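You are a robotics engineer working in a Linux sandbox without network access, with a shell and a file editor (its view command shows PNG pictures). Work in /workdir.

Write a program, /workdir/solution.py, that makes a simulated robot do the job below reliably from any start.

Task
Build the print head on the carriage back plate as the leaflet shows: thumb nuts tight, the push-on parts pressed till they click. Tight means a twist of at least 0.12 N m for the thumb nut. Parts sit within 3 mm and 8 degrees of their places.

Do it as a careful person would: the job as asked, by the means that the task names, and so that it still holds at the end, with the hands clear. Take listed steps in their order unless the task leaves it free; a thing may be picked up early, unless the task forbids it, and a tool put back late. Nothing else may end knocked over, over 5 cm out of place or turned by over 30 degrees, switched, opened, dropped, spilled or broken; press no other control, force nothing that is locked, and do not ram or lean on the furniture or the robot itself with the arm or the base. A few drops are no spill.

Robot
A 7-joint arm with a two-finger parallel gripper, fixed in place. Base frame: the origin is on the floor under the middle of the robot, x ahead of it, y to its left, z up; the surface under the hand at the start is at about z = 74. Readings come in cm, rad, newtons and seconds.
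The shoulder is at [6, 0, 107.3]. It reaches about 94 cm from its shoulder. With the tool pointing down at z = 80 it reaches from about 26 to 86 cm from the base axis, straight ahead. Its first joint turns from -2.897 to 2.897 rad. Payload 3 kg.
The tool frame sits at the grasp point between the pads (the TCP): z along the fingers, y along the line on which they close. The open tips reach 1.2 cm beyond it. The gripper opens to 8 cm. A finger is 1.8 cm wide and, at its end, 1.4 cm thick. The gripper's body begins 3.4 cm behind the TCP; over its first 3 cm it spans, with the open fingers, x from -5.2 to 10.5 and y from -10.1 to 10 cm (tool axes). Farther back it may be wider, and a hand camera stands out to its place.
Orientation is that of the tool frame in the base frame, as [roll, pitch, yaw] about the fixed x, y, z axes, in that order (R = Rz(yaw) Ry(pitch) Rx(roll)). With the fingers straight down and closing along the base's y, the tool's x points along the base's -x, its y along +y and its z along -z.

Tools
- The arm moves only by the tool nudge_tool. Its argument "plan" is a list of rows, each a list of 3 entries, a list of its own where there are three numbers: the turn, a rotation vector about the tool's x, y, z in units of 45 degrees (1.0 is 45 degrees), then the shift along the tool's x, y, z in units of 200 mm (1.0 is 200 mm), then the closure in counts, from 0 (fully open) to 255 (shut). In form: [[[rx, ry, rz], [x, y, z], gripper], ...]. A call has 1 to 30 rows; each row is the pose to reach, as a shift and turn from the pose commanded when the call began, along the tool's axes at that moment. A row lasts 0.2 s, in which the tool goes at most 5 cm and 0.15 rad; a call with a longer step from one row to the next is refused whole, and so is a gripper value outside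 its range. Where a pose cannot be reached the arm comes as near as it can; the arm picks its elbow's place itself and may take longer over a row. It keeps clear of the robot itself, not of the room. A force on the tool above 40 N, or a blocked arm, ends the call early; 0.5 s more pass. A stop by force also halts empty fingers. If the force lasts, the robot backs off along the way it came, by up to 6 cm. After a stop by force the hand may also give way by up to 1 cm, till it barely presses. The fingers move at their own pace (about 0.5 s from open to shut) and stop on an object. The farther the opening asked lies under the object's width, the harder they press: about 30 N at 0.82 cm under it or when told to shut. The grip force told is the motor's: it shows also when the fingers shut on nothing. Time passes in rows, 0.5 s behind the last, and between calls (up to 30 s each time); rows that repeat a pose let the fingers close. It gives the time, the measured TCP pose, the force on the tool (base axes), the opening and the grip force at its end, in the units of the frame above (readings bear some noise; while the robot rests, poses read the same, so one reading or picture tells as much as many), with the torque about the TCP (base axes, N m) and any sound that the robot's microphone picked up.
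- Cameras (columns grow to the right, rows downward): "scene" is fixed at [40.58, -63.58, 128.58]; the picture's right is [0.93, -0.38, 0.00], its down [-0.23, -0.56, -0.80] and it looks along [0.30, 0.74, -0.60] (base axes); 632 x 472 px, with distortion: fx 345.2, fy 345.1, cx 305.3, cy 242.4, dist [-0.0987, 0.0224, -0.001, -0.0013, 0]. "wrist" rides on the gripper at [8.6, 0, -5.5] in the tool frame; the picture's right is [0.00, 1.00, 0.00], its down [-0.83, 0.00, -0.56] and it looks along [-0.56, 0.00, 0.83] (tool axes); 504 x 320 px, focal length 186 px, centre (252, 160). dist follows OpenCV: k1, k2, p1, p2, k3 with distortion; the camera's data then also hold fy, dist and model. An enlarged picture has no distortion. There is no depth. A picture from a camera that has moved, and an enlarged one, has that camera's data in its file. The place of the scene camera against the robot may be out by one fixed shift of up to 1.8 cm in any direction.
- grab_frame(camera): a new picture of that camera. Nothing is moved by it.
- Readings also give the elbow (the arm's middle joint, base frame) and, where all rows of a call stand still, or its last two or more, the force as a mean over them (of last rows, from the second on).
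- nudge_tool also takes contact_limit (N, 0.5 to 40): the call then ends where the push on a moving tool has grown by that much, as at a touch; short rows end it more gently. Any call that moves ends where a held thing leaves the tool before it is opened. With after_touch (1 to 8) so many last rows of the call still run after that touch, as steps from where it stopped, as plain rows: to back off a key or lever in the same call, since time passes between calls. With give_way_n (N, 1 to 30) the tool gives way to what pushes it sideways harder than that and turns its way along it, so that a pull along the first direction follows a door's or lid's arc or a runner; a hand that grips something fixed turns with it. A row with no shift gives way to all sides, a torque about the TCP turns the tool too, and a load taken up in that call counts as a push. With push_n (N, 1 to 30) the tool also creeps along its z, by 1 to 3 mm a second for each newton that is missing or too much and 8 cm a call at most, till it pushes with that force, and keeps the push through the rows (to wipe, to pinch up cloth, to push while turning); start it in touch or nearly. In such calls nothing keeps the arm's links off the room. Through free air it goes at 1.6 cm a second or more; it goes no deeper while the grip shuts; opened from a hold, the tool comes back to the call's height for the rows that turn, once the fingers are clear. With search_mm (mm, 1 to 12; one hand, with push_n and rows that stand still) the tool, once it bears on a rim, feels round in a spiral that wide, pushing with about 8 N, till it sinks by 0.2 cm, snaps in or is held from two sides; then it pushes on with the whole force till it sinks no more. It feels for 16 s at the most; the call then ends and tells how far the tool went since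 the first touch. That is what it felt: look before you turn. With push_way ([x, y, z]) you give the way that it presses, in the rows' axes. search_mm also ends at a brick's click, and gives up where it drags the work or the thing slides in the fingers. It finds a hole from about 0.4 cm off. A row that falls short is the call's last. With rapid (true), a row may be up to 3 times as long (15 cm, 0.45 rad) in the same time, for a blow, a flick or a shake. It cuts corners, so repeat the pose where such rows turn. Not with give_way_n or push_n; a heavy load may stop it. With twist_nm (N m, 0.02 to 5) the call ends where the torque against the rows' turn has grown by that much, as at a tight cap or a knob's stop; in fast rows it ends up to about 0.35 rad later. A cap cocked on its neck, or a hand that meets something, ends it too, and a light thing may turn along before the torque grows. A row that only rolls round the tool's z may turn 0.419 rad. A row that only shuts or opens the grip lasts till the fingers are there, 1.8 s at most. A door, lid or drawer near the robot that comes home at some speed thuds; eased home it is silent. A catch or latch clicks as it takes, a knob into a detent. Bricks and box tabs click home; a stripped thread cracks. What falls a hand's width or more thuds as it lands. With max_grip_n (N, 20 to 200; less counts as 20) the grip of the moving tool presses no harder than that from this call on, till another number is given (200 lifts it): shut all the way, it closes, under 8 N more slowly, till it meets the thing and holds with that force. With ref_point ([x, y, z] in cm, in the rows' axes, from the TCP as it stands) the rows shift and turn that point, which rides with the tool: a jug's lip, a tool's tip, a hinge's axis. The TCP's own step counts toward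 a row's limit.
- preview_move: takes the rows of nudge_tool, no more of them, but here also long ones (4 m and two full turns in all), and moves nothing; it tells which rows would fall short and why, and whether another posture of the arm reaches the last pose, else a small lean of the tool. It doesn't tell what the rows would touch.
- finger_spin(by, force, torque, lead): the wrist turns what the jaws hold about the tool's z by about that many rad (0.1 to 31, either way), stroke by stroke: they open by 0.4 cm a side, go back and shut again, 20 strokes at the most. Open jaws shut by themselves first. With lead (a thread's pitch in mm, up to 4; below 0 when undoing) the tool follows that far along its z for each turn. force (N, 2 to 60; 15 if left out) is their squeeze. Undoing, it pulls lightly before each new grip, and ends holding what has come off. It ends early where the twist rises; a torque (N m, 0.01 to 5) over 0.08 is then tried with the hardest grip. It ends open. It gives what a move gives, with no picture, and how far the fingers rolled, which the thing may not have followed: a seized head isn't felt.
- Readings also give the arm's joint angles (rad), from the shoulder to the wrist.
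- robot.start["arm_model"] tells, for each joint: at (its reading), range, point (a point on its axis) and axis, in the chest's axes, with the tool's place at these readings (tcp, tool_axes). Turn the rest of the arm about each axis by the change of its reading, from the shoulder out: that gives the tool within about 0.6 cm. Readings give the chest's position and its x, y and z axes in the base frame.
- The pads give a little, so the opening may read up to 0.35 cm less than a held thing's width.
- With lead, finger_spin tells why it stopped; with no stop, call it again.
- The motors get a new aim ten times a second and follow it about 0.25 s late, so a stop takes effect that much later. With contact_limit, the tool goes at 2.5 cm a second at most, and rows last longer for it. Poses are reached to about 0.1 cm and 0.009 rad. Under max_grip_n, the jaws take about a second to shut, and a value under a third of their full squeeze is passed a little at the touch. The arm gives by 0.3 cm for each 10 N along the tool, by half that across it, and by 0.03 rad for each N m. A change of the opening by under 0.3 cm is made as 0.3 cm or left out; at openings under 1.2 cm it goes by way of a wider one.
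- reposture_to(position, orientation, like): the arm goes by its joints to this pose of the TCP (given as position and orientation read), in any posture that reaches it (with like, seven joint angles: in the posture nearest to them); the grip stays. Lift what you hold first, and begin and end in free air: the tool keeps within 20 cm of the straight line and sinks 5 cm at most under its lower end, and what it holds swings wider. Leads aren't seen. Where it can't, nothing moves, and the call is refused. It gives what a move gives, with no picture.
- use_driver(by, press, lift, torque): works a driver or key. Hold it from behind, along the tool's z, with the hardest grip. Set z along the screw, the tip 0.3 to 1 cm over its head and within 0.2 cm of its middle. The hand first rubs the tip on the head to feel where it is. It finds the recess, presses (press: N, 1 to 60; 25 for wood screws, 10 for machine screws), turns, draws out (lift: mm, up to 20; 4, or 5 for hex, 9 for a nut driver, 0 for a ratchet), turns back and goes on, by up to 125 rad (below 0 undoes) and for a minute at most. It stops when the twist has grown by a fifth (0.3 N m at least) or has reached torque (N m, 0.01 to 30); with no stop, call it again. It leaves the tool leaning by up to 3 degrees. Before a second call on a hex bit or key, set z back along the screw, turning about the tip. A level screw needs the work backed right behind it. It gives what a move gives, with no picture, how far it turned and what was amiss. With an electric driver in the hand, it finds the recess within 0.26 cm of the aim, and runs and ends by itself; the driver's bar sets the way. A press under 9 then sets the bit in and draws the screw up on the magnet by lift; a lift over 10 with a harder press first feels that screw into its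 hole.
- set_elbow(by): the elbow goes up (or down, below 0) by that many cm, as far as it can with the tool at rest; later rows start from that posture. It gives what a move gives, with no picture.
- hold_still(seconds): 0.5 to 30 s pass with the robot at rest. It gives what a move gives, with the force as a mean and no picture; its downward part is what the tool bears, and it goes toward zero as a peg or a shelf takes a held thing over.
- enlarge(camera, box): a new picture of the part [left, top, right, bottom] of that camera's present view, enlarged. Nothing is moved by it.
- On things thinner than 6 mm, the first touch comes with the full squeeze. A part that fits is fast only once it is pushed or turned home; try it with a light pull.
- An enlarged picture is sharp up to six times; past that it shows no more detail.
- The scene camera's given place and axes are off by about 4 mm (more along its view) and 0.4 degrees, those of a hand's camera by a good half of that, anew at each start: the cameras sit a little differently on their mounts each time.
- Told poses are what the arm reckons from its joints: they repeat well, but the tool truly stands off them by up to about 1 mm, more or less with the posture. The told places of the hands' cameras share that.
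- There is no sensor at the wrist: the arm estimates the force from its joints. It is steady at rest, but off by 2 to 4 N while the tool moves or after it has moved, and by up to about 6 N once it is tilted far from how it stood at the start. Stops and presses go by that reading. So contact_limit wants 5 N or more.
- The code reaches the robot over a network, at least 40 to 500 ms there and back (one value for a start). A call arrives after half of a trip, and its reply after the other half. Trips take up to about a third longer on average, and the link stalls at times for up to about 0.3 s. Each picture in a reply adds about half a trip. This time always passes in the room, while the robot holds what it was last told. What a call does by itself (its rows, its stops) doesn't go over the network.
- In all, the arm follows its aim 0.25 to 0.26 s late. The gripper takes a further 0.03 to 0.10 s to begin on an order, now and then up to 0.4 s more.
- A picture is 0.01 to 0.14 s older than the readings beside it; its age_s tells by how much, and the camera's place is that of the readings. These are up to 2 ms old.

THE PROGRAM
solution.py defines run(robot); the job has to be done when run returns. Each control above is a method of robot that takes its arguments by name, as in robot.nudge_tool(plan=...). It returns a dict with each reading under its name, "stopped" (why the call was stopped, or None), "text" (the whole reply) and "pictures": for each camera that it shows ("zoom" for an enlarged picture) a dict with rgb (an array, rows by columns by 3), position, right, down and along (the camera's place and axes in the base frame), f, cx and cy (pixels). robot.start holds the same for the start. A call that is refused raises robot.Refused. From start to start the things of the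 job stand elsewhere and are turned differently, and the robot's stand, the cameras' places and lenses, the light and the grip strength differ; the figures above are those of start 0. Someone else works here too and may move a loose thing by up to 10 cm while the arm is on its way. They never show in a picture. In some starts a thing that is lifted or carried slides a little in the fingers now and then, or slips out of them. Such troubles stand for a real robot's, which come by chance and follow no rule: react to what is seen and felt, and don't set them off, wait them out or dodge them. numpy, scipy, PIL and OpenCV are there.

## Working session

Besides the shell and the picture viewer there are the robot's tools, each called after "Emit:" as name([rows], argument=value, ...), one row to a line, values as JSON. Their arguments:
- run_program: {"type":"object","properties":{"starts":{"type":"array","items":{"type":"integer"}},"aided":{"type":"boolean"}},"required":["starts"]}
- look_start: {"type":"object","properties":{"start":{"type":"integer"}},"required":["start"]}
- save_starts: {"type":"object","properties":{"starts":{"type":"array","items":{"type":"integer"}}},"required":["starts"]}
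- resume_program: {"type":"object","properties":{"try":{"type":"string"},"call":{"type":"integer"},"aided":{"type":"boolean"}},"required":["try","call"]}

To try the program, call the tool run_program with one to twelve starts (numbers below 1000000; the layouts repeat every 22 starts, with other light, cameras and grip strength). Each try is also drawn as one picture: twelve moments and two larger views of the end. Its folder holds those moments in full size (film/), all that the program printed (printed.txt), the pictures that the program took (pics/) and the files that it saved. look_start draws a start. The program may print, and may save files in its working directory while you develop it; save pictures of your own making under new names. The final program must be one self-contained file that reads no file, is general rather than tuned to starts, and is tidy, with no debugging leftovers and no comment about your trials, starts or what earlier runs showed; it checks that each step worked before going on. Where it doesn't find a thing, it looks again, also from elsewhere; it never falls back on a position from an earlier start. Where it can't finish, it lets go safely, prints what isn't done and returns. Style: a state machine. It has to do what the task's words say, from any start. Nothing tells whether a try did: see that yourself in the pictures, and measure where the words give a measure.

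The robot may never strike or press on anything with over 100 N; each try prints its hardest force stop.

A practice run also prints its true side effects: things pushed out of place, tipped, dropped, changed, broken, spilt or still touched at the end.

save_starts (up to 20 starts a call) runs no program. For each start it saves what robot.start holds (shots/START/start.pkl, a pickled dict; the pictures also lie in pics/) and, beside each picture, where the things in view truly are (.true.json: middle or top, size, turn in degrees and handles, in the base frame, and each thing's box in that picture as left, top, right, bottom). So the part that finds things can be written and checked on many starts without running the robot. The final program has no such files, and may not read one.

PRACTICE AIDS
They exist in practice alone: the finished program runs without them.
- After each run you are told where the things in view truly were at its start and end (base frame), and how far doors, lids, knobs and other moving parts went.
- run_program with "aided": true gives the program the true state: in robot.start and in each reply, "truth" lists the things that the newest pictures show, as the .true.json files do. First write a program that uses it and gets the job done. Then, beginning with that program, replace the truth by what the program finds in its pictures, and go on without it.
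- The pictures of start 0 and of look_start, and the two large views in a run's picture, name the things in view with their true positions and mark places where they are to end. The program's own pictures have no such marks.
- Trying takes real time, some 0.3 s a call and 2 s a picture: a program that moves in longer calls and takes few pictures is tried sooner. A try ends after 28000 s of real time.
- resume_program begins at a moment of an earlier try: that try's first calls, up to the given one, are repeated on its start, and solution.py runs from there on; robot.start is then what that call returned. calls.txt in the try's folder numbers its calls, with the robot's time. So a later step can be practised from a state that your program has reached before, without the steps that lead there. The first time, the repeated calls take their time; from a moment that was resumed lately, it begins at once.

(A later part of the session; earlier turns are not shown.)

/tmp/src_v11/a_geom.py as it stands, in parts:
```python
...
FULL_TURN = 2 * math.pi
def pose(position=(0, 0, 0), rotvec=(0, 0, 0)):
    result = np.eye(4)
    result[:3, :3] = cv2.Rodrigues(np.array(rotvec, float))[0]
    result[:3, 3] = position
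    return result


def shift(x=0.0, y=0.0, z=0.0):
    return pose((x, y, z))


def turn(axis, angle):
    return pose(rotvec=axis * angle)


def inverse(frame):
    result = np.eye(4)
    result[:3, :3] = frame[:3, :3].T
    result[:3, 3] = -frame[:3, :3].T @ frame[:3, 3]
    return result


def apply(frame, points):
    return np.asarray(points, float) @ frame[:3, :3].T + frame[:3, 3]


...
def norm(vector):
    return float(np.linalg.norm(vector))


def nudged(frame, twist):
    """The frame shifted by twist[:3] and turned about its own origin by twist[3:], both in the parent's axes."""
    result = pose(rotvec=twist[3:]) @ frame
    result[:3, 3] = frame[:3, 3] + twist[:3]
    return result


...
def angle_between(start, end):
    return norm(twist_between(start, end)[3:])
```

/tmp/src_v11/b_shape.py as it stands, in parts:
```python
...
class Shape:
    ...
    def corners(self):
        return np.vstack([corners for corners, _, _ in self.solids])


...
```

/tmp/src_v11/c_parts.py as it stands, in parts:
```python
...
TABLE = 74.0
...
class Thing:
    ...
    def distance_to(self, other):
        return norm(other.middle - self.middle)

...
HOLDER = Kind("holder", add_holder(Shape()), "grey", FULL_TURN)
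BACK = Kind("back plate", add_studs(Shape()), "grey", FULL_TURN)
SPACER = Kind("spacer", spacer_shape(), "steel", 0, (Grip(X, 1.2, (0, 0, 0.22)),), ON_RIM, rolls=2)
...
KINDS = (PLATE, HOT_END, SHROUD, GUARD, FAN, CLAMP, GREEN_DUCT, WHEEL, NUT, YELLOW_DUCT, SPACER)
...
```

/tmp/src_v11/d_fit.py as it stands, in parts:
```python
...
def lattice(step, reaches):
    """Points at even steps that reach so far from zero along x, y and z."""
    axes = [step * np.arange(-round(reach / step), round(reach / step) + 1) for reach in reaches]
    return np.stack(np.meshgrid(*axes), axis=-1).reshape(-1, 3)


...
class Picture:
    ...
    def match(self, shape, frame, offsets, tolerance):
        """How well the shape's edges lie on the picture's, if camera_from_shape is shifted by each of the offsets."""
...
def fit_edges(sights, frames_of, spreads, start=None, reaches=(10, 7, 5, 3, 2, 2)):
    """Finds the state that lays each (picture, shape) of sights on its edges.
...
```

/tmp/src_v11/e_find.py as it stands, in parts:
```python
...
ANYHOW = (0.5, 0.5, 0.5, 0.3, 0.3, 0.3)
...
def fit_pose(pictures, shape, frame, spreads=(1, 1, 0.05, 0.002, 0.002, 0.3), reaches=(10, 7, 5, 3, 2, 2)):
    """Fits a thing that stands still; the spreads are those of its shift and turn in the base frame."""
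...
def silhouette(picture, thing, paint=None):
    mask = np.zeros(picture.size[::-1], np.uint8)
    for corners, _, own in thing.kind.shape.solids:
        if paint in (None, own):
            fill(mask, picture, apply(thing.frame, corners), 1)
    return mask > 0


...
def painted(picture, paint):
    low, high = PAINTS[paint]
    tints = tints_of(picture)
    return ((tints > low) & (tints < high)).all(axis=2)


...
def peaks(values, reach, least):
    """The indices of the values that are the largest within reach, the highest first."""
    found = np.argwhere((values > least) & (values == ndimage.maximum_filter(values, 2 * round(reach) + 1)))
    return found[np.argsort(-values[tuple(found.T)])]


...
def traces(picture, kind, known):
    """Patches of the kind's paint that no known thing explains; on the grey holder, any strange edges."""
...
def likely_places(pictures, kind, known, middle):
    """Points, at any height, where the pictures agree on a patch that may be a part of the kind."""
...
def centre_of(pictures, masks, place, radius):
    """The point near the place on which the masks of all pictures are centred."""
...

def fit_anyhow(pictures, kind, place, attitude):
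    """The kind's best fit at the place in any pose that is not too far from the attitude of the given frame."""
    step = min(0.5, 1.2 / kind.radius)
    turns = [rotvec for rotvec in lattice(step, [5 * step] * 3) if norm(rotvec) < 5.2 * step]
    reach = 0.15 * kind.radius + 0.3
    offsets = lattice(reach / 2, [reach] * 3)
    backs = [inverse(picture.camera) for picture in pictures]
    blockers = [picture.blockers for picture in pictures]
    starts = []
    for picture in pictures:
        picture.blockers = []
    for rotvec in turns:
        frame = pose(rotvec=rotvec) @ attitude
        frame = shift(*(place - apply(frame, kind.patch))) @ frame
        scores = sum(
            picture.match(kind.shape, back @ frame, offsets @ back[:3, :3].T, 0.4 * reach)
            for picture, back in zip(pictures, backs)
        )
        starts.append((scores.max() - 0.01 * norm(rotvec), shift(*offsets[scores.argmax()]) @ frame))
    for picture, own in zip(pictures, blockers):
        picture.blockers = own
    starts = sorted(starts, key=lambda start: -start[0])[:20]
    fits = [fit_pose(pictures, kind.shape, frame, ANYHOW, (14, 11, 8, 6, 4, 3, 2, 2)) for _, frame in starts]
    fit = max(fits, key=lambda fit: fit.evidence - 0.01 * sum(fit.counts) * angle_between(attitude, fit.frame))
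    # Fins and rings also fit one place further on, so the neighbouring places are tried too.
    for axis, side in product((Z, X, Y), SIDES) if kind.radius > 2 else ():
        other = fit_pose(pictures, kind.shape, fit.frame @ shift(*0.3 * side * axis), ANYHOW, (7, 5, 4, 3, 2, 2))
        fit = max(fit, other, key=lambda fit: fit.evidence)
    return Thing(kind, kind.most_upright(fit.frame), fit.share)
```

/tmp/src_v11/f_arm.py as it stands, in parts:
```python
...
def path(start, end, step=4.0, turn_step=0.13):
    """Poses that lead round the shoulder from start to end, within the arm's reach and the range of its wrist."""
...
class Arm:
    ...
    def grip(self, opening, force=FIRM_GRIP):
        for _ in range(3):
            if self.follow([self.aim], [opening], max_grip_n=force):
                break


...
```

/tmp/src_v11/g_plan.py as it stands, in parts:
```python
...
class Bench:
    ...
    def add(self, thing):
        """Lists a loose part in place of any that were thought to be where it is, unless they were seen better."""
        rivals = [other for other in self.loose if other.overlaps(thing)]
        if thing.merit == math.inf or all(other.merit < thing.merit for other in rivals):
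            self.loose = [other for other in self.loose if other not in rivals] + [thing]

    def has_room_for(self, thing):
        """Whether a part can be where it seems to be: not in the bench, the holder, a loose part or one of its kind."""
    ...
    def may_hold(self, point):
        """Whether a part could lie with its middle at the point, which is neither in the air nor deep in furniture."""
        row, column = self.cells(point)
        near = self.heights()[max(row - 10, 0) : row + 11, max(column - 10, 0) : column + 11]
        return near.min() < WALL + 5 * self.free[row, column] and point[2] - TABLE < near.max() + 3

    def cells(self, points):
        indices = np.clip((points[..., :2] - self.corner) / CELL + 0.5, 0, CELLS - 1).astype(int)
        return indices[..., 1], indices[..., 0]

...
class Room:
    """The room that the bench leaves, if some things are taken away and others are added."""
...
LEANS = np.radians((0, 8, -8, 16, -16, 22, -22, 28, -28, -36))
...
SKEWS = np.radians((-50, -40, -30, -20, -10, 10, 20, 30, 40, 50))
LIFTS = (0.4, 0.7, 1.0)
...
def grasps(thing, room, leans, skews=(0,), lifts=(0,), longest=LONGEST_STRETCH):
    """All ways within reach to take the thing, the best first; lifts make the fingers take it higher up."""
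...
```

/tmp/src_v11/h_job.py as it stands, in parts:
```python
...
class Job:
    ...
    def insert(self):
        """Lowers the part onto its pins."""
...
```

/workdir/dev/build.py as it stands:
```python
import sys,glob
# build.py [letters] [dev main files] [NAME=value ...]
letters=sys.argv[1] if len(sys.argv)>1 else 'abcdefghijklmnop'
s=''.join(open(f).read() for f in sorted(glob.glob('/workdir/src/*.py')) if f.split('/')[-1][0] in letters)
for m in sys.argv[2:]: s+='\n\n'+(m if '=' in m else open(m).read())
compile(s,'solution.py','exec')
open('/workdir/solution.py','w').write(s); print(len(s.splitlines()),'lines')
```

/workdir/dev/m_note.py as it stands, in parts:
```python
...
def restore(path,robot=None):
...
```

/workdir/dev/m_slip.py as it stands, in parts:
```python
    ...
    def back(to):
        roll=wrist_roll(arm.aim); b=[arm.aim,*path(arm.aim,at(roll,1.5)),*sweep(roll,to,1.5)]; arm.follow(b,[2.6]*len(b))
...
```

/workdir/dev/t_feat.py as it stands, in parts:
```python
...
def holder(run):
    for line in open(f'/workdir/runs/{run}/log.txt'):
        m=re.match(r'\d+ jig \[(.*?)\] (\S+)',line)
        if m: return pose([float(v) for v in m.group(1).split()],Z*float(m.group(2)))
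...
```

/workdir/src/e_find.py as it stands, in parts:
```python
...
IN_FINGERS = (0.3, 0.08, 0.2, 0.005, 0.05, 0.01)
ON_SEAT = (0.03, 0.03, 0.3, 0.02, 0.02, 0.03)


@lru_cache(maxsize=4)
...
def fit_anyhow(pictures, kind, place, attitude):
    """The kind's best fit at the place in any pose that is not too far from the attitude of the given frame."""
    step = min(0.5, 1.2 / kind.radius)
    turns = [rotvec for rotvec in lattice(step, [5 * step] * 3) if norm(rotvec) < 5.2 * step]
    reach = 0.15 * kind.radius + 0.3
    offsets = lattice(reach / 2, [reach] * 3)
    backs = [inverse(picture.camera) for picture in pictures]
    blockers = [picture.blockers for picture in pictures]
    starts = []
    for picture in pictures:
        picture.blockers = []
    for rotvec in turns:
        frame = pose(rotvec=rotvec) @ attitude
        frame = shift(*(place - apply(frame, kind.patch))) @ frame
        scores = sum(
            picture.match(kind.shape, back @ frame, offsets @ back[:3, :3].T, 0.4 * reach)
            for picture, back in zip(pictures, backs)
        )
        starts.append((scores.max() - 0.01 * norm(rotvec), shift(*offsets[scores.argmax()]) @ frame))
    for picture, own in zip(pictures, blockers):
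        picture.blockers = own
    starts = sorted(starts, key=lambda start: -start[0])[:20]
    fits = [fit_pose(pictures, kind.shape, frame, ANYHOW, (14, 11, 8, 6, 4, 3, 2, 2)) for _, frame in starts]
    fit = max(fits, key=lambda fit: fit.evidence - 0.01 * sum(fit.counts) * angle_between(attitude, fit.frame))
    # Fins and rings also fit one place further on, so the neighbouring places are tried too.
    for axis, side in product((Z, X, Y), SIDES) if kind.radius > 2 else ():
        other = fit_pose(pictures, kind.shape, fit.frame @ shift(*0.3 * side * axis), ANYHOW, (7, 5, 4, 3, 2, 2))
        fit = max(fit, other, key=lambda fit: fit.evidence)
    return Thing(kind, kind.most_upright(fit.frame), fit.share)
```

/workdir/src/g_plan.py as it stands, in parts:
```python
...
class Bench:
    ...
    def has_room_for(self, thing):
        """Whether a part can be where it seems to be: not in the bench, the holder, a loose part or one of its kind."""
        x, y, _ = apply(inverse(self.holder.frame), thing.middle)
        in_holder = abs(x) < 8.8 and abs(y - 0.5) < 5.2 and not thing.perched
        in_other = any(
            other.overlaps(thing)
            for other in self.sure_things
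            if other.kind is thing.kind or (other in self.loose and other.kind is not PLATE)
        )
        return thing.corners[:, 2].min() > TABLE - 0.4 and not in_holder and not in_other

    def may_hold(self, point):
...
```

```bash
cd /workdir && sed -n 288,305p runs/044_start228/log.txt | cut -c1-230; python3 dev/mont.py /tmp/m228.png 3 1.0 runs/044_start228/n107.jpg runs/044_start228/n108.jpg runs/044_start228/n109.jpg runs/044_start228/n131.jpg runs/044_start228/n132.jpg runs/044_start228/n133.jpg; sed -n 215,290p src/c_parts.py
```

```text
1398 scan [52.29 8.40 79.18] [] [] #105
1403 scan [62.13 10.18 79.18] [] [] #106
1403 likely green duct [59.50 8.00 79.40]
1416 examine green duct [59.51 7.99 79.40] 0.80 0.90 [59.30 8.09 78.86] [.81 -.58 .01] 78.02 #107 #108 #109
-- call 491 real 7709
-- call 491 real 7710
1426 scan [59.30 8.09 78.86] [] [] #110
1429 scan [54.35 7.34 78.86] [] [] #111
1434 scan [64.24 8.84 78.86] [] [] #112
1434 likely green duct [59.50 8.00 79.40]
1447 examine green duct [59.50 7.99 79.40] 0.82 0.88 [59.30 8.08 78.96] [.81 -.58 .00] 78.13 #113 #114 #115
-- call 503 real 7730
-- call 503 real 7731
1457 scan [59.30 8.08 78.96] [] [] #116
1460 scan [54.35 7.33 78.96] [] [] #117
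1465 scan [64.24 8.83 78.96] [] [] #118
1465 likely green duct [59.50 8.30 79.40]
1478 examine green duct [59.50 8.28 79.40] 0.66 0.90 [59.33 8.07 78.87] [.81 -.58 .00] 78.04 #119 #120 #121

@dataclass(eq=False)
class Thing:
    kind: Kind
    frame: np.ndarray
    share: float = 1.0  # how much of its edges was seen
    merit: float = math.inf  # how well it looked like its kind in all
    sure: bool = True

    @property
    def middle(self):
        return apply(self.frame, self.kind.middle)

    @property
    def corners(self):
        return apply(self.frame, self.kind.shape.corners)

    @property
    def upright(self):
        return self.frame[2, 2] > 0.94

    @property
    def perched(self):
        """Whether it lies askew or on top of something."""
        return self.up[2] < 0.995 or self.corners[:, 2].min() > TABLE + 0.25

    def overlaps(self, other):
        large, small = sorted((self, other), key=lambda thing: -thing.kind.radius)
        offset = apply(inverse(large.frame), small.middle) - large.kind.middle
        return bool(np.all(np.abs(offset) < np.ptp(large.kind.shape.corners, axis=0) / 2 + 0.2))

    def distance_to(self, other):
        return norm(other.middle - self.middle)

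    @property
    def up(self):
        """The most nearly vertical of the axes along which the part can lie."""
        own = self.frame[:3, :3].T
        axes = own if self.kind.period else (own[2], unit(Z - own[2] * own[2, 2]))
        return max((side * axis for axis in axes for side in SIDES), key=lambda axis: axis[2])

    @property
    def tilt(self):
        """The turn about its middle by which the part is off the level."""
        return pose(self.middle, unit(np.cross(Z, self.up)) * math.acos(min(self.up[2], 1))) @ shift(*-self.middle)


ON_RIM = ((1, 0),)
ON_SIDE = ((1, 0), (0, 1), (2, 0))
ON_ANY_SIDE = (*ON_SIDE, (-1, 0), (0, -1))
CLAMP_GRIPS = (
    Grip(X, 4.48, (0, 0, 1.6)),
    Grip(Y, 0.94, (0, 0, 1.5), mounts=False, skew=0.7),
    *(Grip(Z, 2.58, (1.7 * side, 0, 1.29), mounts=False, skew=0.36) for side in SIDES),
)
DUCT_GRIPS = (
    Grip(Y, 2.2, (0, 0, 0.8)),
    Grip(X, 1.5, (0, 1.15, 0.6), mounts=False, fallen=False),
    Grip(Z, 2.2, (0, 0, 1.1), mounts=False),
)
SHROUD_GRIPS = (
    Grip(X, 4.5, (0, 0, 1.4), skew=0.36),
    *(Grip(X, 4.5, (0, 1.4 * side, 1.4), mounts=False) for side in SIDES),
    Grip(Y, 4.0, (0, 0, 1.8), mounts=False, skew=0.36),
    *(Grip(Y, 4.0, (1.75 * side, 0, 1.4), mounts=False) for side in SIDES),
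)
FRAME_GRIPS = tuple(Grip(axis, 4.0, (0, 0, 0.15), skew=0.36) for axis in (X, Y))
HOT_END_GRIPS = (Grip(X, 2.2, (0, -1.9, 0.4), skew=0.9), Grip(X, 2.2, (0, 0.4, 0.4), mounts=False, skew=0.9))
GUARD_RINGS = (0.754, 0.94, 1.255, 1.437, 1.806)

JIG_SHAPE = add_studs(add_holder(Shape()))
HOLDER = Kind("holder", add_holder(Shape()), "grey", FULL_TURN)
BACK = Kind("back plate", add_studs(Shape()), "grey", FULL_TURN)
SPACER = Kind("spacer", spacer_shape(), "steel", 0, (Grip(X, 1.2, (0, 0, 0.22)),), ON_RIM, rolls=2)
WHEEL = Kind("wheel", wheel_shape(), "black", 0, (Grip(X, 2.4, (0, 0, 0.15)),), ON_RIM, rolls=2)
PLATE = Kind("front plate", plate_shape(), "orange", FULL_TURN, (Grip(X, 3.97, (0, 0.5, 1.18)),))
```

View /tmp/m228.png

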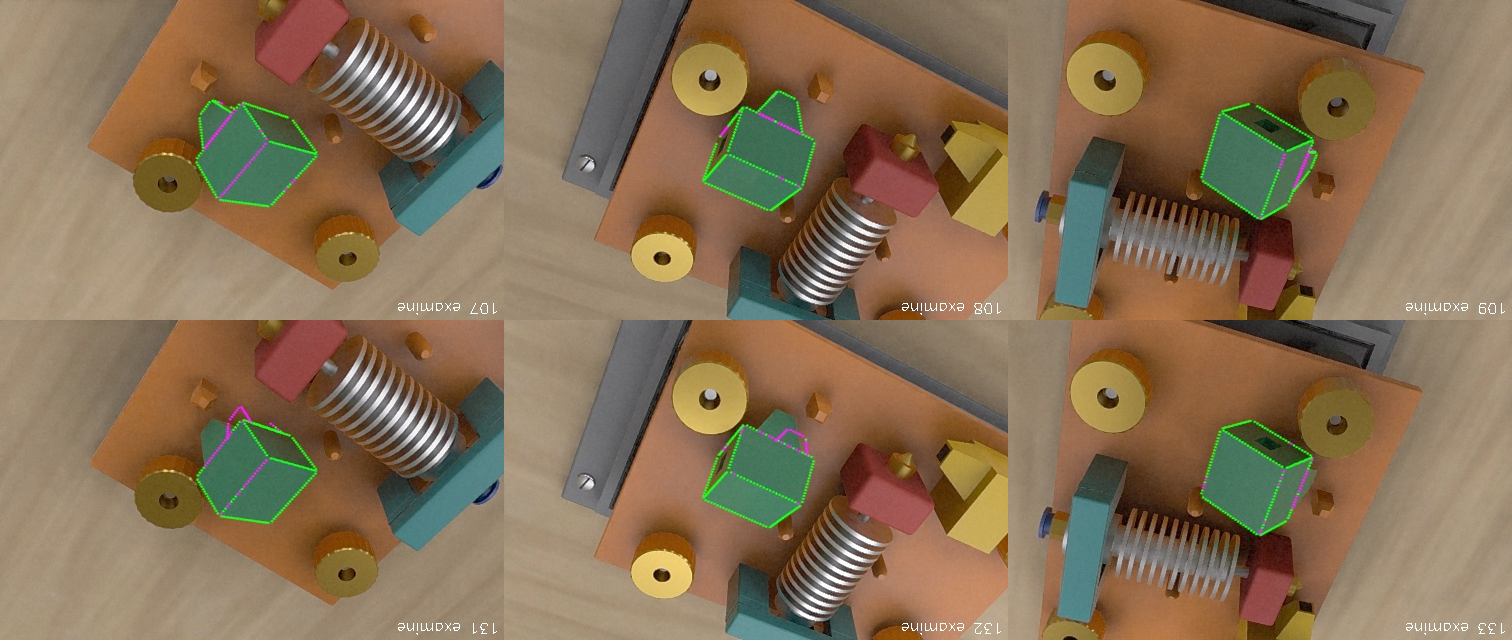

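```bash
cd /workdir && python3 dev/build.py abcdefgh dev/m_note.py && cat > /tmp/t228.py <<'EOF'
import sys; sys.path.insert(0,'/workdir/dev'); from t_rel import *
import time
j=restore('/workdir/runs/044_start228/state503.z')
b=j.bench
print([t.kind.name for t in b.loose], j.early)
p,d=pic('044_start228',107)
th=Thing(GREEN if 'GREEN' in globals() else [k for k in KINDS if k.name=='green duct'][0], d['things'][0][1])
b.add(th)
room=Room(b,[th])
print('rel',apply(inverse(b.back.frame),th.middle),(inverse(b.back.frame)@th.frame)[:3,:3], th.up)
for skews,lifts in (((0,),(0,)),((0,),LIFTS),(SKEWS,(0,)),(SKEWS[4:6],LIFTS)):
    gs=grasps(th,room,LEANS,skews,lifts)
    gs.sort(key=lambda g:-g.room)
    for g in gs[:4]: print(g.grip.axis,round(g.heading,2),round(g.lean,2),round(g.skew,2),round(g.room,2),apply(inverse(b.back.frame),g.tool[:3,3]),g.tool[:3,2])
    print()
EOF
python3 /tmp/t228.py; sed -n '/def hand_points/,/^class /p' src/*.py | head -60
```

```text
2534 lines
['guard', 'fan', 'shroud', 'green duct'] []
rel [ 3.37 -1.22  4.81] [[ 0.02  0.01 -1.  ]
 [ 0.58  0.81  0.02]
 [ 0.81 -0.58  0.01]] [ 0.58 -0.02  0.81]
[0. 1. 0.] 1.55 0.28 0 -1.37 [ 3.39 -0.65  5.6 ] [-0.55  0.29 -0.78]
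[0. 1. 0.] -1.59 -0.28 0 -1.37 [ 3.39 -0.65  5.6 ] [-0.55  0.29 -0.78]
[0. 1. 0.] 1.55 0.0 0 -1.4 [ 3.39 -0.77  5.44] [-0.58  0.02 -0.81]
[0. 1. 0.] -1.59 0.0 0 -1.4 [ 3.39 -0.77  5.44] [-0.58  0.02 -0.81]

[0. 1. 0.] 1.55 0.0 0 -0.74 [ 3.4  -0.18  6.25] [-0.58  0.02 -0.81]
[0. 1. 0.] -1.59 0.0 0 -0.74 [ 3.4  -0.18  6.25] [-0.58  0.02 -0.81]
[0. 1. 0.] 1.55 0.14 0 -0.75 [ 3.41 -0.12  6.35] [-0.57  0.16 -0.8 ]
[0. 1. 0.] -1.59 -0.14 0 -0.75 [ 3.41 -0.12  6.35] [-0.57  0.16 -0.8 ]

[0. 1. 0.] 1.38 0.28 -0.17 -1.42 [ 3.39 -0.65  5.6 ] [-0.51  0.29 -0.81]
[0. 1. 0.] 1.38 0.38 -0.17 -1.44 [ 3.39 -0.62  5.64] [-0.48  0.38 -0.79]
[0. 1. 0.] 1.38 0.14 -0.17 -1.44 [ 3.39 -0.7   5.53] [-0.55  0.15 -0.82]
[0. 1. 0.] 1.38 -0.28 -0.17 -1.47 [ 3.39 -0.65  5.6 ] [-0.6  -0.25 -0.76]

[0. 0. 1.] 3.3 -0.63 0.17 -0.67 [ 3.41 -0.01  6.5 ] [ 0.    0.11 -0.99]
[0. 1. 0.] 1.38 -0.38 -0.17 -0.7 [ 3.41 -0.04  6.46] [-0.6  -0.35 -0.72]
[0. 1. 0.] 1.38 -0.28 -0.17 -0.72 [ 3.41 -0.07  6.42] [-0.6  -0.25 -0.76]
[0. 1. 0.] 1.38 -0.14 -0.17 -0.77 [ 3.41 -0.12  6.35] [-0.6  -0.12 -0.79]

def hand_points(opening):
    """Points on the hand, and the room that each is to keep below it."""
    pieces = [
        (rectangle(span(2.6), span(10.1), -3.4), rectangle(span(3.2), span(10.1), -6), 0.6, 0.4),
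        (rectangle((-5.2, -3), span(3.5), -4.5), rectangle((-5.2, -3), span(3.5), -6), 0.8, 0.4),
        (rectangle((6.8, 9.6), span(1.6), -3.4), rectangle((6.8, 10.6), span(1.6), -5), 0.6, 0.3),
        (rectangle((3, 7), span(0.6), -5.5), rectangle((3, 7), span(0.6), -6), 0.8, 0.4),
        (rectangle(span(5.2), span(10.1), -10), rectangle(span(5.2), span(5.2), -25), 2.5, 1.0),
    ]
    for side in SIDES:
        tip, knee, root = (side * (opening / 2 + np.array(ends)) for ends in ((0, 1.43), (0.8, 1.6), (1.8, 2.8)))
        pieces.append((rectangle(span(0.9), tip, 1.2), rectangle(span(0.9), tip, -0.55), 0.35, 0))
        pieces.append((rectangle(span(0.9), knee, -0.55), rectangle(span(1.1), root, -2.3), 0.45, 0.2))
    clouds = [surface(lower, upper, step) for lower, upper, step, _ in pieces]
    return np.vstack(clouds), np.concatenate([np.full(len(cloud), piece[3]) for cloud, piece in zip(clouds, pieces)])

# ----------------------------------------------------------------------------------------------
# Pictures, and fitting shapes to the edges in them
# ----------------------------------------------------------------------------------------------

WEAKEST_EDGE = 2.5
PIXEL_SPREAD = 1.5
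DIRECTIONS = 8


def disc(radius):
    size = 2 * round(radius) + 1
    return cv2.getStructuringElement(cv2.MORPH_ELLIPSE, (size, size))


def lattice(step, reaches):
    """Points at even steps that reach so far from zero along x, y and z."""
    axes = [step * np.arange(-round(reach / step), round(reach / step) + 1) for reach in reaches]
    return np.stack(np.meshgrid(*axes), axis=-1).reshape(-1, 3)


def camera_pose(data):
    left, _, right = np.linalg.svd(np.array([data["right"], data["down"], data["along"]]).T)
    frame = pose(data["position"])
    frame[:3, :3] = left @ right
    return frame


def sample(image, pixels):
    pixels = np.asarray(pixels, np.float32)
    return cv2.remap(image, pixels[..., 0], pixels[..., 1], cv2.INTER_LINEAR, borderMode=cv2.BORDER_REPLICATE)


class Picture:
```

```bash
cd /workdir && cat > /tmp/e1.py <<'EOF'
import sys; sys.path.insert(0,'/workdir/dev'); from ed import *
s=open('/workdir/src/e_find.py').read()
i=s.index('def fit_anyhow(')
new='''def best_starts(pictures, kind, place, attitudes, reach, step):
    """Poses near the place, in any of the attitudes, whose edges match the pictures; the best first."""
    offsets = lattice(step, [reach] * 3)
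    grid = offsets.reshape(*[round(len(offsets) ** (1 / 3))] * 3, 3)
    backs = [inverse(picture.camera) for picture in pictures]
    blockers = [picture.blockers for picture in pictures]
    starts = []
    for picture in pictures:
        picture.blockers = []
    for attitude in attitudes:
        frame = shift(*(place - apply(attitude, kind.patch))) @ attitude
        scores = sum(
            picture.match(kind.shape, back @ frame, offsets @ back[:3, :3].T, 0.8 * step)
            for picture, back in zip(pictures, backs)
        ).reshape(grid.shape[:3])
        for index in map(tuple, peaks(scores, 4, 0)[:3]):
            starts.append((scores[index] - 0.01 * angle_between(attitudes[0], frame), shift(*grid[index]) @ frame))
    for picture, own in zip(pictures, blockers):
        picture.blockers = own
    return [frame for _, frame in sorted(starts, key=lambda start: -start[0])]


def fit_anyhow(pictures, kind, place, attitude):
    """The kind's best fit at the place in about any attitude; for a round part, also a little off and level."""
    step = min(0.5, 1.2 / kind.radius)
    turns = sorted((rotvec for rotvec in lattice(step, [5 * step] * 3) if norm(rotvec) < 5.2 * step), key=norm)
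    reach = 0.15 * kind.radius + 0.3
    starts = best_starts(pictures, kind, place, [pose(rotvec=turn) @ attitude for turn in turns], reach, reach / 2)[:20]
    for rest in () if kind.period else kind.rests:
        angles = (0,) if abs(rest[2, 2]) > 0.9 else np.arange(0, FULL_TURN / kind.rolls, 0.35)
        starts += best_starts(pictures, kind, place, [turn(Z, angle) @ rest for angle in angles], 2.2, 0.2)[:4]
    fits = [fit_pose(pictures, kind.shape, frame, ANYHOW, (14, 11, 8, 6, 4, 3, 2, 2)) for frame in starts]
'''
j=s.index("    fit = max(fits, key=lambda fit: fit.evidence - 0.01 * sum(fit.counts)")
s=s[:i]+new.replace('pose(rotvec=turn) @ attitude for turn in turns','pose(rotvec=one) @ attitude for one in turns')+s[j:]
open('/workdir/src/e_find.py','w').write(s)
EOF
python3 /tmp/e1.py && python3 dev/build.py abcdefgh dev/m_note.py && cat > /tmp/t_ex.py <<'EOF'
import sys; sys.path.insert(0,'/workdir/dev'); from t_rel import *
import time,os
K={k.name:k for k in KINDS}
def cases(run):
    state=None
    for line in open(f'/workdir/runs/{run}/log.txt'):
        if line.startswith('-- call'): state=int(line.split()[2])
        m=re.match(r'\d+ examine ([a-z ]+) \[(.*?)\] (\S+) (\S+) \[(.*?)\] \[(.*?)\] (\S+) (#.*)',line)
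        if m: yield state,K[m[1]],np.array(m[2].split(),float),float(m[3]),float(m[4]),np.array(m[5].split(),float),np.array(m[6].split(),float),[int(x[1:]) for x in m[8].split()]
if __name__=='__main__':
  for arg in sys.argv[1:]:
    run,_,lim=arg.partition(':')
    for state,kind,place,sh,pt,mid,ax,ns in list(cases(run))[:int(lim or 99)]:
        j=restore(f'/workdir/runs/{run}/state{state}.z'); pictures=[pic(run,n)[0] for n in ns]
        t=time.time()
        masks=[traces(p,kind,j.bench.sure_things) for p in pictures]
        th=fit_anyhow(pictures,kind,centre_of(pictures,masks,place,kind.radius),np.eye(4))
        paint=max(painted(p,kind.paint)[silhouette(p,th,kind.paint)].mean() for p in pictures)
        f=fit_pose(pictures,kind.shape,th.frame,ANYHOW,(2,))
        r,c=j.bench.cells(th.middle)
        print(run,ns[0],kind.name,'old %.2f'%sh,mid,'| new %.2f paint %.2f'%(th.share,paint),np.array(f.shares),f.counts,th.middle,'rel',apply(inverse(j.bench.holder.frame),th.middle),'az %.2f'%th.frame[2,2],'furn %.1f'%j.bench.furniture[r,c],j.bench.has_room_for(th),'%.1fs'%(time.time()-t),flush=True)
EOF
python3 /tmp/t_ex.py 044_start230:14 044_start236:10
```

```text
2543 lines
044_start230 31 spacer old 0.50 [ 0.32 59.26 73.88] | new 0.69 paint 0.81 [0.76 0.75 0.56] [87, 83, 84] [ 1.33 59.23 75.5 ] rel [-7.2  -1.21  1.48] az 1.00 furn 0.0 True 4.2s
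044_start230 34 spacer old 0.47 [ 1.51 59.18 76.35] | new 0.68 paint 0.80 [0.76 0.63 0.63] [89, 89, 90] [ 1.31 59.22 75.54] rel [-7.22 -1.22  1.52] az 1.00 furn 0.0 True 4.1s
044_start230 37 spacer old 0.30 [ 1.49 58.76 76.69] | new 0.67 paint 0.83 [0.7  0.81 0.47] [90, 89, 89] [ 1.37 59.19 75.54] rel [-7.16 -1.26  1.51] az 1.00 furn 0.0 True 4.1s
044_start230 50 spacer old 0.38 [ 1.57 58.9  76.48] | new 0.68 paint 0.81 [0.8  0.64 0.58] [89, 90, 89] [ 1.36 59.22 75.5 ] rel [-7.17 -1.22  1.47] az 1.00 furn 0.0 True 4.3s
044_start230 53 spacer old 0.48 [ 0.39 60.35 73.95] | new 0.63 paint 0.81 [0.82 0.48 0.55] [88, 83, 78] [ 1.3  59.19 75.48] rel [-7.23 -1.25  1.45] az 1.00 furn 0.0 True 4.2s
044_start230 59 spacer old 0.64 [ 6.84 83.01 75.41] | new 0.70 paint 0.94 [0.69 0.7  0.7 ] [86, 79, 87] [ 5.47 82.73 75.67] rel [-3.01 22.28  1.65] az 0.70 furn 0.6 True 4.0s
044_start230 66 spacer old 0.77 [16.89 82.18 75.25] | new 0.77 paint 1.00 [0.63 0.83 0.85] [82, 81, 82] [16.42 82.19 75.25] rel [ 7.93 21.71  1.22] az 0.68 furn 0.0 True 4.2s
044_start230 73 spacer old 0.71 [32.65 78.8  75.55] | new 0.72 paint 0.84 [0.7  0.73 0.7 ] [40, 37, 40] [32.65 78.81 75.53] rel [24.15 18.3   1.5 ] az 0.05 furn 0.0 False 4.1s
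044_start230 76 spacer old 0.41 [30.51 89.75 84.47] | new 0.62 paint 0.00 [0.8  0.27 0.84] [80, 90, 80] [29.13 88.59 85.4 ] rel [20.65 28.09 11.38] az 0.11 furn 9.6 True 4.0s
044_start230 79 spacer old 0.58 [32.4  78.22 76.44] | new 0.57 paint 0.89 [0.43 0.47 0.47] [68, 59, 68] [32.28 78.36 76.35] rel [23.79 17.86  2.32] az 0.09 furn 0.0 False 3.7s
044_start230 85 spacer old 0.48 [ 0.32 60.05 73.9 ] | new 0.58 paint 0.83 [0.63 0.62 0.49] [87, 88, 89] [ 1.35 59.23 75.53] rel [-7.18 -1.21  1.5 ] az 0.99 furn 0.0 True 4.0s
044_start230 91 spacer old 0.23 [-17.94  83.01  73.78] | new 0.11 paint 0.00 [0.18 0.06 0.11] [90, 90, 90] [-17.67  84.66  75.68] rel [-26.15  24.25   1.65] az 0.99 furn 0.0 True 3.7s
044_start230 94 spacer old 0.82 [ 0.36 84.62 77.06] | new 0.82 paint 0.43 [0.71 0.68 0.77] [72, 78, 69] [ 0.36 84.62 77.06] rel [-8.12 24.18  3.04] az 0.62 furn 3.5 True 3.6s
044_start230 100 spacer old 0.83 [16.43 82.44 74.92] | new 0.84 paint 1.00 [0.8  0.83 0.87] [85, 81, 86] [16.43 82.44 74.92] rel [ 7.94 21.96  0.89] az 0.58 furn 0.3 True 3.9s
044_start236 30 spacer old 0.74 [63.13 24.7  73.77] | new 0.63 paint 0.84 [0.77 0.73 0.38] [88, 83, 81] [63.52 23.69 75.49] rel [-7.24  2.99  1.46] az 1.00 furn 0.0 True 3.7s
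044_start236 33 spacer old 0.61 [63.78 22.53 78.92] | new 0.60 paint 0.87 [0.75 0.74 0.34] [81, 80, 90] [63.78 22.53 78.92] rel [-6.08  3.25  4.89] az 0.37 furn 0.0 True 4.0s
044_start236 46 spacer old 0.31 [63.93 20.9  75.33] | new 0.45 paint 0.65 [0.29 0.32 0.7 ] [45, 50, 53] [64.1  21.06 75.67] rel [-4.61  3.58  1.64] az 0.99 furn 0.0 False 4.1s
044_start236 52 spacer old 0.67 [83.3  23.19 75.36] | new 0.64 paint 0.97 [0.66 0.65 0.63] [62, 81, 62] [83.22 23.25 75.49] rel [-6.82 22.69  1.46] az 0.55 furn 0.9 True 3.7s
044_start236 59 spacer old 0.79 [83.2  12.02 74.23] | new 0.78 paint 0.93 [0.85 0.85 0.86] [81, 82, 83] [83.16 11.68 74.29] rel [ 4.75 22.65  0.26] az 0.49 furn 0.6 False 3.6s
044_start236 62 spacer old 0.64 [83.33  8.52 74.05] | new 0.87 paint 0.00 [0.74 0.9  0.76] [68, 71, 70] [83.69  9.7  76.55] rel [ 6.73 23.17  2.52] az 0.08 furn 1.5 True 3.5s
044_start236 65 spacer old 0.78 [83.31  9.   74.03] | new 0.85 paint 0.95 [0.83 0.85 0.83] [72, 82, 71] [83.38  9.66 73.97] rel [ 6.77 22.87 -0.06] az 0.46 furn 0.9 False 3.6s
044_start236 74 spacer old 0.46 [95.59 -5.71 80.77] | new 0.64 paint 0.00 [0.72 0.49 0.72] [85, 81, 85] [97.51 -3.2  79.07] rel [19.62 37.01  5.04] az 0.75 furn 0.0 True 3.6s
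044_start236 77 spacer old 0.51 [88.02 -4.03 87.42] | new 0.26 paint 0.25 [0.23 0.26 0.32] [90, 89, 90] [89.47 -1.79 86.09] rel [18.21 28.97 12.06] az 1.00 furn 0.0 True 3.8s
044_start236 80 spacer old 0.27 [97.33 -6.97 78.17] | new 0.48 paint 0.00 [0.74 0.03 0.68] [82, 80, 85] [98.59 -8.44 77.24] rel [24.86 38.09  3.21] az 0.81 furn 0.0 True 4.1s
```

```bash
cd /workdir && cat > /tmp/t_ex2.py <<'EOF'
import sys; sys.path.insert(0,'/workdir/dev'); from t_rel import *
import time,os
K={k.name:k for k in KINDS}
rows=[]
for run in sorted(os.listdir('/workdir/runs')):
    if run<'033' or not os.path.exists(f'/workdir/runs/{run}/log.txt'): continue
    L=open(f'/workdir/runs/{run}/log.txt').read().split('\n'); cnt=0
    for i,line in enumerate(L):
        m=re.match(r'\d+ examine ([a-z ]+) \[(.*?)\] (\S+) (\S+) \[(.*?)\] \[(.*?)\] (\S+) (#.*)',line)
        if not m: continue
        cnt+=1
        if cnt>8: break
        kind=K[m[1]]; ns=[int(x[1:]) for x in m[8].split()]
        try: ps=[pic(run,n) for n in ns]
        except Exception as e: continue
        frame=ps[0][1]['things'][0][1]; pictures=[p for p,_ in ps]
        fs=[fit_pose([p],kind.shape,frame,(.05,.05,.05,.01,.01,.01),(4,3,2,2)) for p in pictures]
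        sh=sum(f.share*f.counts[0] for f in fs)/max(1,sum(f.counts[0] for f in fs))
        nxt=[l.split()[1] for l in L[i+1:i+7] if l and not l.startswith('--')]
        ok='TAKEN' if nxt[:1]==['approach'] and 'gripped' in nxt else 'appr' if nxt[:1]==['approach'] else '-'
        rows.append((kind.name,ok,float(m[3]),sh,float(m[4]),sum(f.counts[0] for f in fs),run,ns[0],m[5],m[6].split()[2]))
for r in sorted(rows,key=lambda r:(r[0],-r[3])):
    if r[4]>0.25 and r[3]>0.5: print('%s %s joint %.2f single %.2f paint %.2f n %d %s #%d [%s] az %s'%r)
EOF
python3 /tmp/t_ex2.py
```

```text
clamp TAKEN joint 0.66 single 0.91 paint 0.92 n 1057 037_start207 #108 [46.54 61.31 74.76] az -.02
clamp TAKEN joint 0.80 single 0.86 paint 0.79 n 1023 044_start233 #101 [61.10 19.58 78.68] az -.02
clamp - joint 0.56 single 0.63 paint 0.77 n 979 040_start208 #36 [13.38 71.87 74.56] az .01
clamp - joint 0.59 single 0.60 paint 0.72 n 966 040_start208 #33 [13.38 71.88 74.47] az -.00
front plate - joint 0.61 single 0.69 paint 0.99 n 2458 044_start232 #62 [62.39 1.32 77.70] az .91
front plate TAKEN joint 0.68 single 0.68 paint 0.99 n 2450 044_start232 #68 [62.37 1.30 77.72] az .91
green duct - joint 0.65 single 0.86 paint 0.89 n 531 044_start228 #137 [59.30 8.09 78.91] az -.00
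green duct - joint 0.83 single 0.85 paint 0.89 n 679 044_start228 #149 [59.30 8.08 78.95] az .00
green duct - joint 0.63 single 0.85 paint 0.90 n 671 044_start228 #125 [59.28 8.08 78.91] az .00
green duct - joint 0.82 single 0.83 paint 0.88 n 680 044_start228 #113 [59.30 8.08 78.96] az .00
green duct - joint 0.80 single 0.82 paint 0.90 n 669 044_start228 #107 [59.30 8.09 78.86] az .01
green duct - joint 0.66 single 0.82 paint 0.90 n 670 044_start228 #119 [59.33 8.07 78.87] az .00
green duct - joint 0.80 single 0.82 paint 0.84 n 606 044_start228 #143 [59.29 8.09 78.92] az .59
green duct - joint 0.80 single 0.81 paint 0.87 n 597 044_start228 #131 [59.28 8.08 78.98] az -.58
spacer appr joint 0.77 single 0.85 paint 1.00 n 250 044_start230 #66 [16.89 82.18 75.25] az .68
spacer - joint 0.79 single 0.81 paint 0.93 n 243 044_start236 #59 [83.20 12.02 74.23] az .49
spacer - joint 0.78 single 0.80 paint 0.95 n 230 044_start236 #65 [83.31 9.00 74.03] az .47
spacer TAKEN joint 0.78 single 0.78 paint 0.81 n 259 042_start221 #20 [63.90 13.26 75.54] az 1.00
spacer TAKEN joint 0.64 single 0.76 paint 0.59 n 245 044_start238 #28 [63.04 34.28 75.48] az 1.00
spacer - joint 0.64 single 0.68 paint 0.96 n 221 044_start236 #62 [83.33 8.52 74.05] az .47
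spacer appr joint 0.67 single 0.68 paint 0.97 n 205 044_start236 #52 [83.30 23.19 75.36] az .54
spacer TAKEN joint 0.76 single 0.63 paint 0.89 n 204 044_start227 #56 [32.54 56.63 76.37] az 1.00
spacer - joint 0.63 single 0.62 paint 0.67 n 224 044_start227 #121 [69.29 69.72 82.03] az .14
spacer - joint 0.61 single 0.61 paint 0.86 n 218 044_start227 #53 [31.73 57.04 75.53] az 1.00
spacer - joint 0.71 single 0.61 paint 0.85 n 151 044_start230 #73 [32.65 78.80 75.55] az .07
spacer TAKEN joint 0.61 single 0.60 paint 0.87 n 250 044_start236 #33 [63.78 22.53 78.92] az .37
spacer - joint 0.50 single 0.55 paint 0.99 n 49 044_start230 #31 [.32 59.26 73.88] az .03
spacer - joint 0.74 single 0.51 paint 0.97 n 47 044_start236 #30 [63.13 24.70 73.77] az .29
spacer appr joint 0.64 single 0.51 paint 0.67 n 218 044_start230 #59 [6.84 83.01 75.41] az .69
wheel TAKEN joint 0.70 single 0.96 paint 0.64 n 880 044_start238 #51 [57.83 30.07 75.45] az 1.00
wheel TAKEN joint 0.74 single 0.94 paint 0.61 n 880 044_start238 #72 [49.25 26.68 74.52] az 1.00
wheel - joint 0.56 single 0.76 paint 0.74 n 882 044_start234 #37 [58.70 33.16 75.03] az .75
```

```bash
cd /workdir && cat > /tmp/e2.py <<'EOF'
import sys; sys.path.insert(0,'/workdir/dev'); from ed import *
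sub('e','''def fit_anyhow(pictures''','''def fit_freely(pictures, shape, frame, reach):
    """Fits a thing in any pose; in the end each picture is given a little play, as its place is not quite true."""
    frame = fit_pose(pictures, shape, frame, ANYHOW, np.geomspace(reach, 3, 6)).frame

    def frames_of(state):
        views = zip(pictures, state[6:].reshape(-1, 2))
        return [shift(*play) @ inverse(picture.camera) @ nudged(frame, state[:6]) for picture, play in views]

    spreads = (*ANYHOW, *PLAY * len(pictures))
    fit = fit_edges([(picture, shape) for picture in pictures], frames_of, spreads, reaches=(4, 3, 2, 2))
    return replace(fit, frame=nudged(frame, fit.state[:6]))


def fit_anyhow(pictures''')
sub('e','fits = [fit_pose(pictures, kind.shape, frame, ANYHOW, (14, 11, 8, 6, 4, 3, 2, 2)) for frame in starts]','fits = [fit_freely(pictures, kind.shape, frame, 14) for frame in starts]')
sub('e','other = fit_pose(pictures, kind.shape, fit.frame @ shift(*0.3 * side * axis), ANYHOW, (7, 5, 4, 3, 2, 2))','other = fit_freely(pictures, kind.shape, fit.frame @ shift(*0.3 * side * axis), 7)')
sub('e','ON_SEAT = (0.03, 0.03, 0.3, 0.02, 0.02, 0.03)\n','ON_SEAT = (0.03, 0.03, 0.3, 0.02, 0.02, 0.03)\nPLAY = (0.03, 0.03)  # of a picture, to its right and down\n')
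sub('g','''        return thing.corners[:, 2].min() > TABLE - 0.4 and not in_holder and not in_other
''','''        propped = any(thing.distance_to(other) < thing.kind.radius + other.kind.radius for other in self.things)
        in_air = thing.perched and not propped and thing.kind.radius < 3
        return thing.corners[:, 2].min() > TABLE - 0.4 and not (in_holder or in_other or in_air)
''')
sub('g','''"""Whether a part can be where it seems to be: not in the bench, the holder, a loose part or one of its kind."""''','''"""Whether a part can be where it seems to be: not in the bench, the holder, another part or the air."""''')
EOF
python3 /tmp/e2.py && python3 dev/build.py abcdefgh dev/m_note.py && python3 - <<'EOF'
import sys; sys.path.insert(0,'/workdir/dev'); from t_rel import *
print([(k.name,round(k.radius,2)) for k in (*KINDS,HOLDER,BACK)])
EOF
python3 /tmp/t_ex.py 044_start230:7 044_start236:4 044_start227:3 044_start238 044_start234 044_start228:4 044_start232 044_start233 040_start208 037_start207
```

```text
2559 lines
[('front plate', 8.42), ('hot end', 4.21), ('shroud', 3.78), ('guard', 2.86), ('fan', 2.87), ('clamp', 2.63), ('green duct', 2.01), ('wheel', 1.23), ('thumb nut', 1.17), ('yellow duct', 2.01), ('spacer', 0.76), ('holder', 10.23), ('back plate', 6.9)]
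044_start230 31 spacer old 0.50 [ 0.32 59.26 73.88] | new 0.71 paint 0.80 [0.79 0.73 0.52] [89, 89, 90] [ 1.34 59.23 75.52] rel [-7.19 -1.22  1.49] az 1.00 furn 0.0 True 4.0s
044_start230 34 spacer old 0.47 [ 1.51 59.18 76.35] | new 0.71 paint 0.79 [0.78 0.53 0.61] [89, 90, 90] [ 1.32 59.21 75.56] rel [-7.21 -1.23  1.54] az 1.00 furn 0.0 True 4.3s
044_start230 37 spacer old 0.30 [ 1.49 58.76 76.69] | new 0.70 paint 0.83 [0.7  0.73 0.53] [89, 89, 89] [ 1.36 59.18 75.55] rel [-7.17 -1.26  1.53] az 1.00 furn 0.0 True 4.4s
044_start230 50 spacer old 0.38 [ 1.57 58.9  76.48] | new 0.73 paint 0.80 [0.78 0.63 0.62] [89, 90, 89] [ 1.37 59.22 75.51] rel [-7.16 -1.23  1.48] az 1.00 furn 0.0 True 4.6s
044_start230 53 spacer old 0.48 [ 0.39 60.35 73.95] | new 0.75 paint 0.80 [0.67 0.61 0.62] [89, 89, 89] [ 1.32 59.22 75.5 ] rel [-7.21 -1.23  1.47] az 1.00 furn 0.0 True 4.4s
044_start230 59 spacer old 0.64 [ 6.84 83.01 75.41] | new 0.73 paint 0.68 [0.71 0.41 0.61] [70, 78, 74] [ 6.89 83.73 74.62] rel [-1.59 23.28  0.59] az 0.68 furn 2.3 False 4.2s
044_start230 66 spacer old 0.77 [16.89 82.18 75.25] | new 0.85 paint 1.00 [0.65 0.76 0.86] [83, 80, 83] [16.35 82.27 75.16] rel [ 7.86 21.8   1.13] az 0.68 furn 0.0 False 4.4s
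044_start236 30 spacer old 0.74 [63.13 24.7  73.77] | new 0.76 paint 0.83 [0.74 0.68 0.56] [90, 90, 90] [63.52 23.69 75.52] rel [-7.24  2.99  1.49] az 1.00 furn 0.0 True 4.4s
044_start236 33 spacer old 0.61 [63.78 22.53 78.92] | new 0.62 paint 0.86 [0.78 0.74 0.4 ] [80, 80, 90] [63.66 22.38 79.21] rel [-5.93  3.14  5.19] az 0.37 furn 0.0 True 4.4s
044_start236 46 spacer old 0.31 [63.93 20.9  75.33] | new 0.49 paint 0.65 [0.3  0.34 0.77] [46, 50, 52] [64.1  21.06 75.68] rel [-4.61  3.58  1.65] az 0.99 furn 0.0 False 4.1s
044_start236 52 spacer old 0.67 [83.3  23.19 75.36] | new 0.73 paint 0.97 [0.63 0.68 0.61] [63, 72, 62] [83.25 23.15 75.45] rel [-6.72 22.72  1.42] az 0.52 furn 1.2 False 4.2s
044_start227 53 spacer old 0.61 [31.73 57.04 75.53] | new 0.65 paint 0.93 [0.71 0.93 0.39] [65, 69, 71] [32.51 56.62 76.47] rel [-5.64 -2.44  2.47] az 0.99 furn 0.0 False 4.4s
044_start227 56 spacer old 0.76 [32.54 56.63 76.37] | new 0.68 paint 0.89 [0.58 0.84 0.48] [64, 70, 71] [32.56 56.64 76.31] rel [-5.62 -2.39  2.32] az 1.00 furn 0.0 False 4.3s
044_start227 109 spacer old 0.28 [53.84 52.99 79.27] | new 0.00 paint 0.09 [0. 1. 0.] [0, 2, 0] [56.17 52.06 76.33] rel [14.3  11.09  2.34] az 1.00 furn 0.0 False 4.3s
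044_start238 28 spacer old 0.64 [63.04 34.28 75.48] | new 0.80 paint 0.60 [0.69 0.49 0.77] [83, 78, 83] [63.07 34.25 75.5 ] rel [-2.77  2.52  1.45] az 1.00 furn 0.0 True 4.2s
044_start238 51 wheel old 0.70 [57.83 30.07 75.45] | new 0.96 paint 0.64 [0.91 0.56 0.4 ] [293, 294, 294] [57.82 30.09 75.51] rel [ 1.42 -2.71  1.46] az 1.00 furn 0.0 True 6.8s
044_start238 69 wheel old 0.29 [72.8  30.78 74.7 ] | new 0.42 paint 0.82 [0.38 0.6  0.  ] [60, 25, 0] [72.48 31.45 73.01] rel [-0.02 11.95 -1.03] az 0.99 furn 0.0 False 6.4s
044_start238 72 wheel old 0.74 [49.25 26.68 74.52] | new 0.94 paint 0.60 [0.92 0.38 0.93] [293, 293, 294] [49.26 26.67 74.52] rel [  4.88 -11.25   0.48] az 1.00 furn 0.0 True 6.9s
044_start238 157 green duct old 0.40 [83.04 19.49 78.26] | new 0.58 paint 0.30 [0.6  0.54 0.61] [127, 155, 128] [83.33 19.79 75.98] rel [11.59 22.85  1.93] az 0.18 furn 1.7 False 3.2s
044_start238 163 green duct old 0.35 [83.54 20.21 76.19] | new 0.29 paint 0.27 [0.31 0.25 0.3 ] [153, 237, 142] [83.13 19.65 76.73] rel [11.73 22.65  2.68] az 0.53 furn 1.5 False 3.0s
044_start238 169 green duct old 0.37 [84.03 37.02 78.84] | new 0.43 paint 0.29 [0.37 0.38 0.47] [126, 164, 126] [85.12 37.66 77.5 ] rel [-6.28 24.56  3.46] az 0.61 furn 4.4 False 3.2s
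044_start238 172 green duct old 0.28 [83.14 20.04 76.6 ] | new 0.52 paint 0.24 [0.34 0.44 0.33] [240, 212, 240] [83.68 20.78 76.  ] rel [10.6  23.2   1.95] az -0.63 furn 2.3 False 3.1s
044_start234 37 wheel old 0.56 [58.7  33.16 75.03] | new 0.95 paint 0.76 [0.37 0.31 0.45] [294, 293, 294] [58.7  33.09 75.03] rel [-11.62  -1.87   0.99] az 0.76 furn 0.0 True 7.2s
044_start228 107 green duct old 0.80 [59.3   8.09 78.86] | new 0.83 paint 0.89 [0.72 0.82 0.84] [228, 225, 221] [59.29  8.08 78.9 ] rel [ 3.45 -1.19  4.85] az 0.00 furn 0.0 True 5.4s
044_start228 113 green duct old 0.82 [59.3   8.08 78.96] | new 0.83 paint 0.88 [0.78 0.86 0.84] [228, 230, 222] [59.3   8.08 78.96] rel [ 3.44 -1.18  4.91] az 0.00 furn 0.0 False 5.3s
044_start228 119 green duct old 0.66 [59.33  8.07 78.87] | new 0.81 paint 0.07 [0.83 0.   0.88] [18, 3, 8] [63.51 11.05 78.1 ] rel [0.46 3.02 4.05] az 0.99 furn 0.0 True 5.0s
044_start228 125 green duct old 0.63 [59.28  8.08 78.91] | new 0.85 paint 0.89 [0.38 0.89 0.61] [228, 224, 220] [59.29  8.07 78.92] rel [ 3.45 -1.18  4.87] az 0.00 furn 0.0 False 4.6s
044_start232 62 front plate old 0.61 [62.39  1.32 77.7 ] | new 0.14 paint 0.82 [0.17 0.17 0.06] [864, 802, 849] [64.03  2.53 78.26] rel [8.93 3.55 4.18] az 0.99 furn 0.0 True 20.7s
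044_start232 68 front plate old 0.68 [62.37  1.3  77.72] | new 0.17 paint 0.84 [0.22 0.21 0.07] [856, 846, 646] [64.35 -0.02 75.93] rel [11.48  3.88  1.84] az 0.97 furn 0.0 False 21.3s
044_start233 101 clamp old 0.80 [61.1  19.58 78.68] | new 0.85 paint 0.79 [0.77 0.77 0.81] [294, 372, 354] [61.11 19.58 78.64] rel [-3.2   0.56  4.59] az -0.01 furn 0.0 True 7.2s
040_start208 33 clamp old 0.59 [13.38 71.88 74.47] | new 0.91 paint 0.90 [0.79 0.88 0.97] [365, 381, 343] [13.39 71.87 74.48] rel [ 4.87 11.34  0.4 ] az -0.00 furn 0.0 True 6.0s
040_start208 36 clamp old 0.56 [13.38 71.87 74.56] | new 0.94 paint 0.92 [0.46 0.93 0.94] [375, 394, 340] [13.38 71.86 74.5 ] rel [ 4.86 11.33  0.42] az -0.01 furn 0.0 True 5.5s
040_start208 39 clamp old 0.65 [19.8  86.38 77.48] | new 0.66 paint 0.00 [0.34 0.62 0.62] [330, 274, 331] [20.1  86.12 77.51] rel [11.56 25.59  3.44] az -0.66 furn 5.5 False 3.9s
037_start207 108 clamp old 0.66 [46.54 61.31 74.76] | new 0.89 paint 0.92 [0.63 0.62 0.51] [302, 373, 382] [46.57 61.34 74.74] rel [16.11 10.67  0.48] az -0.01 furn 0.0 True 4.2s
```

```bash
cd /workdir && cat > /tmp/t227.py <<'EOF'
import sys; sys.path.insert(0,'/workdir/dev'); from t_rel import *
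j=restore('/workdir/runs/044_start227/state81.z'); b=j.bench
pictures=[pic('044_start227',n)[0] for n in (24,25,26)]
pl=likely_places(pictures,SPACER,b.sure_things,np.array([32.49,56.56,75.49]))
print([p.round(1).tolist() for p in pl if b.may_hold(p)][:8])
im=np.hstack([np.where(traces(p,SPACER,b.sure_things)[...,None],[255,0,255],p.rgb).astype('u1') for p in pictures])
cv2.imwrite('/tmp/tr.png',im[...,::-1])
EOF
python3 /tmp/t227.py
```

```text
[[31.8, 57.1, 74.3]]
```

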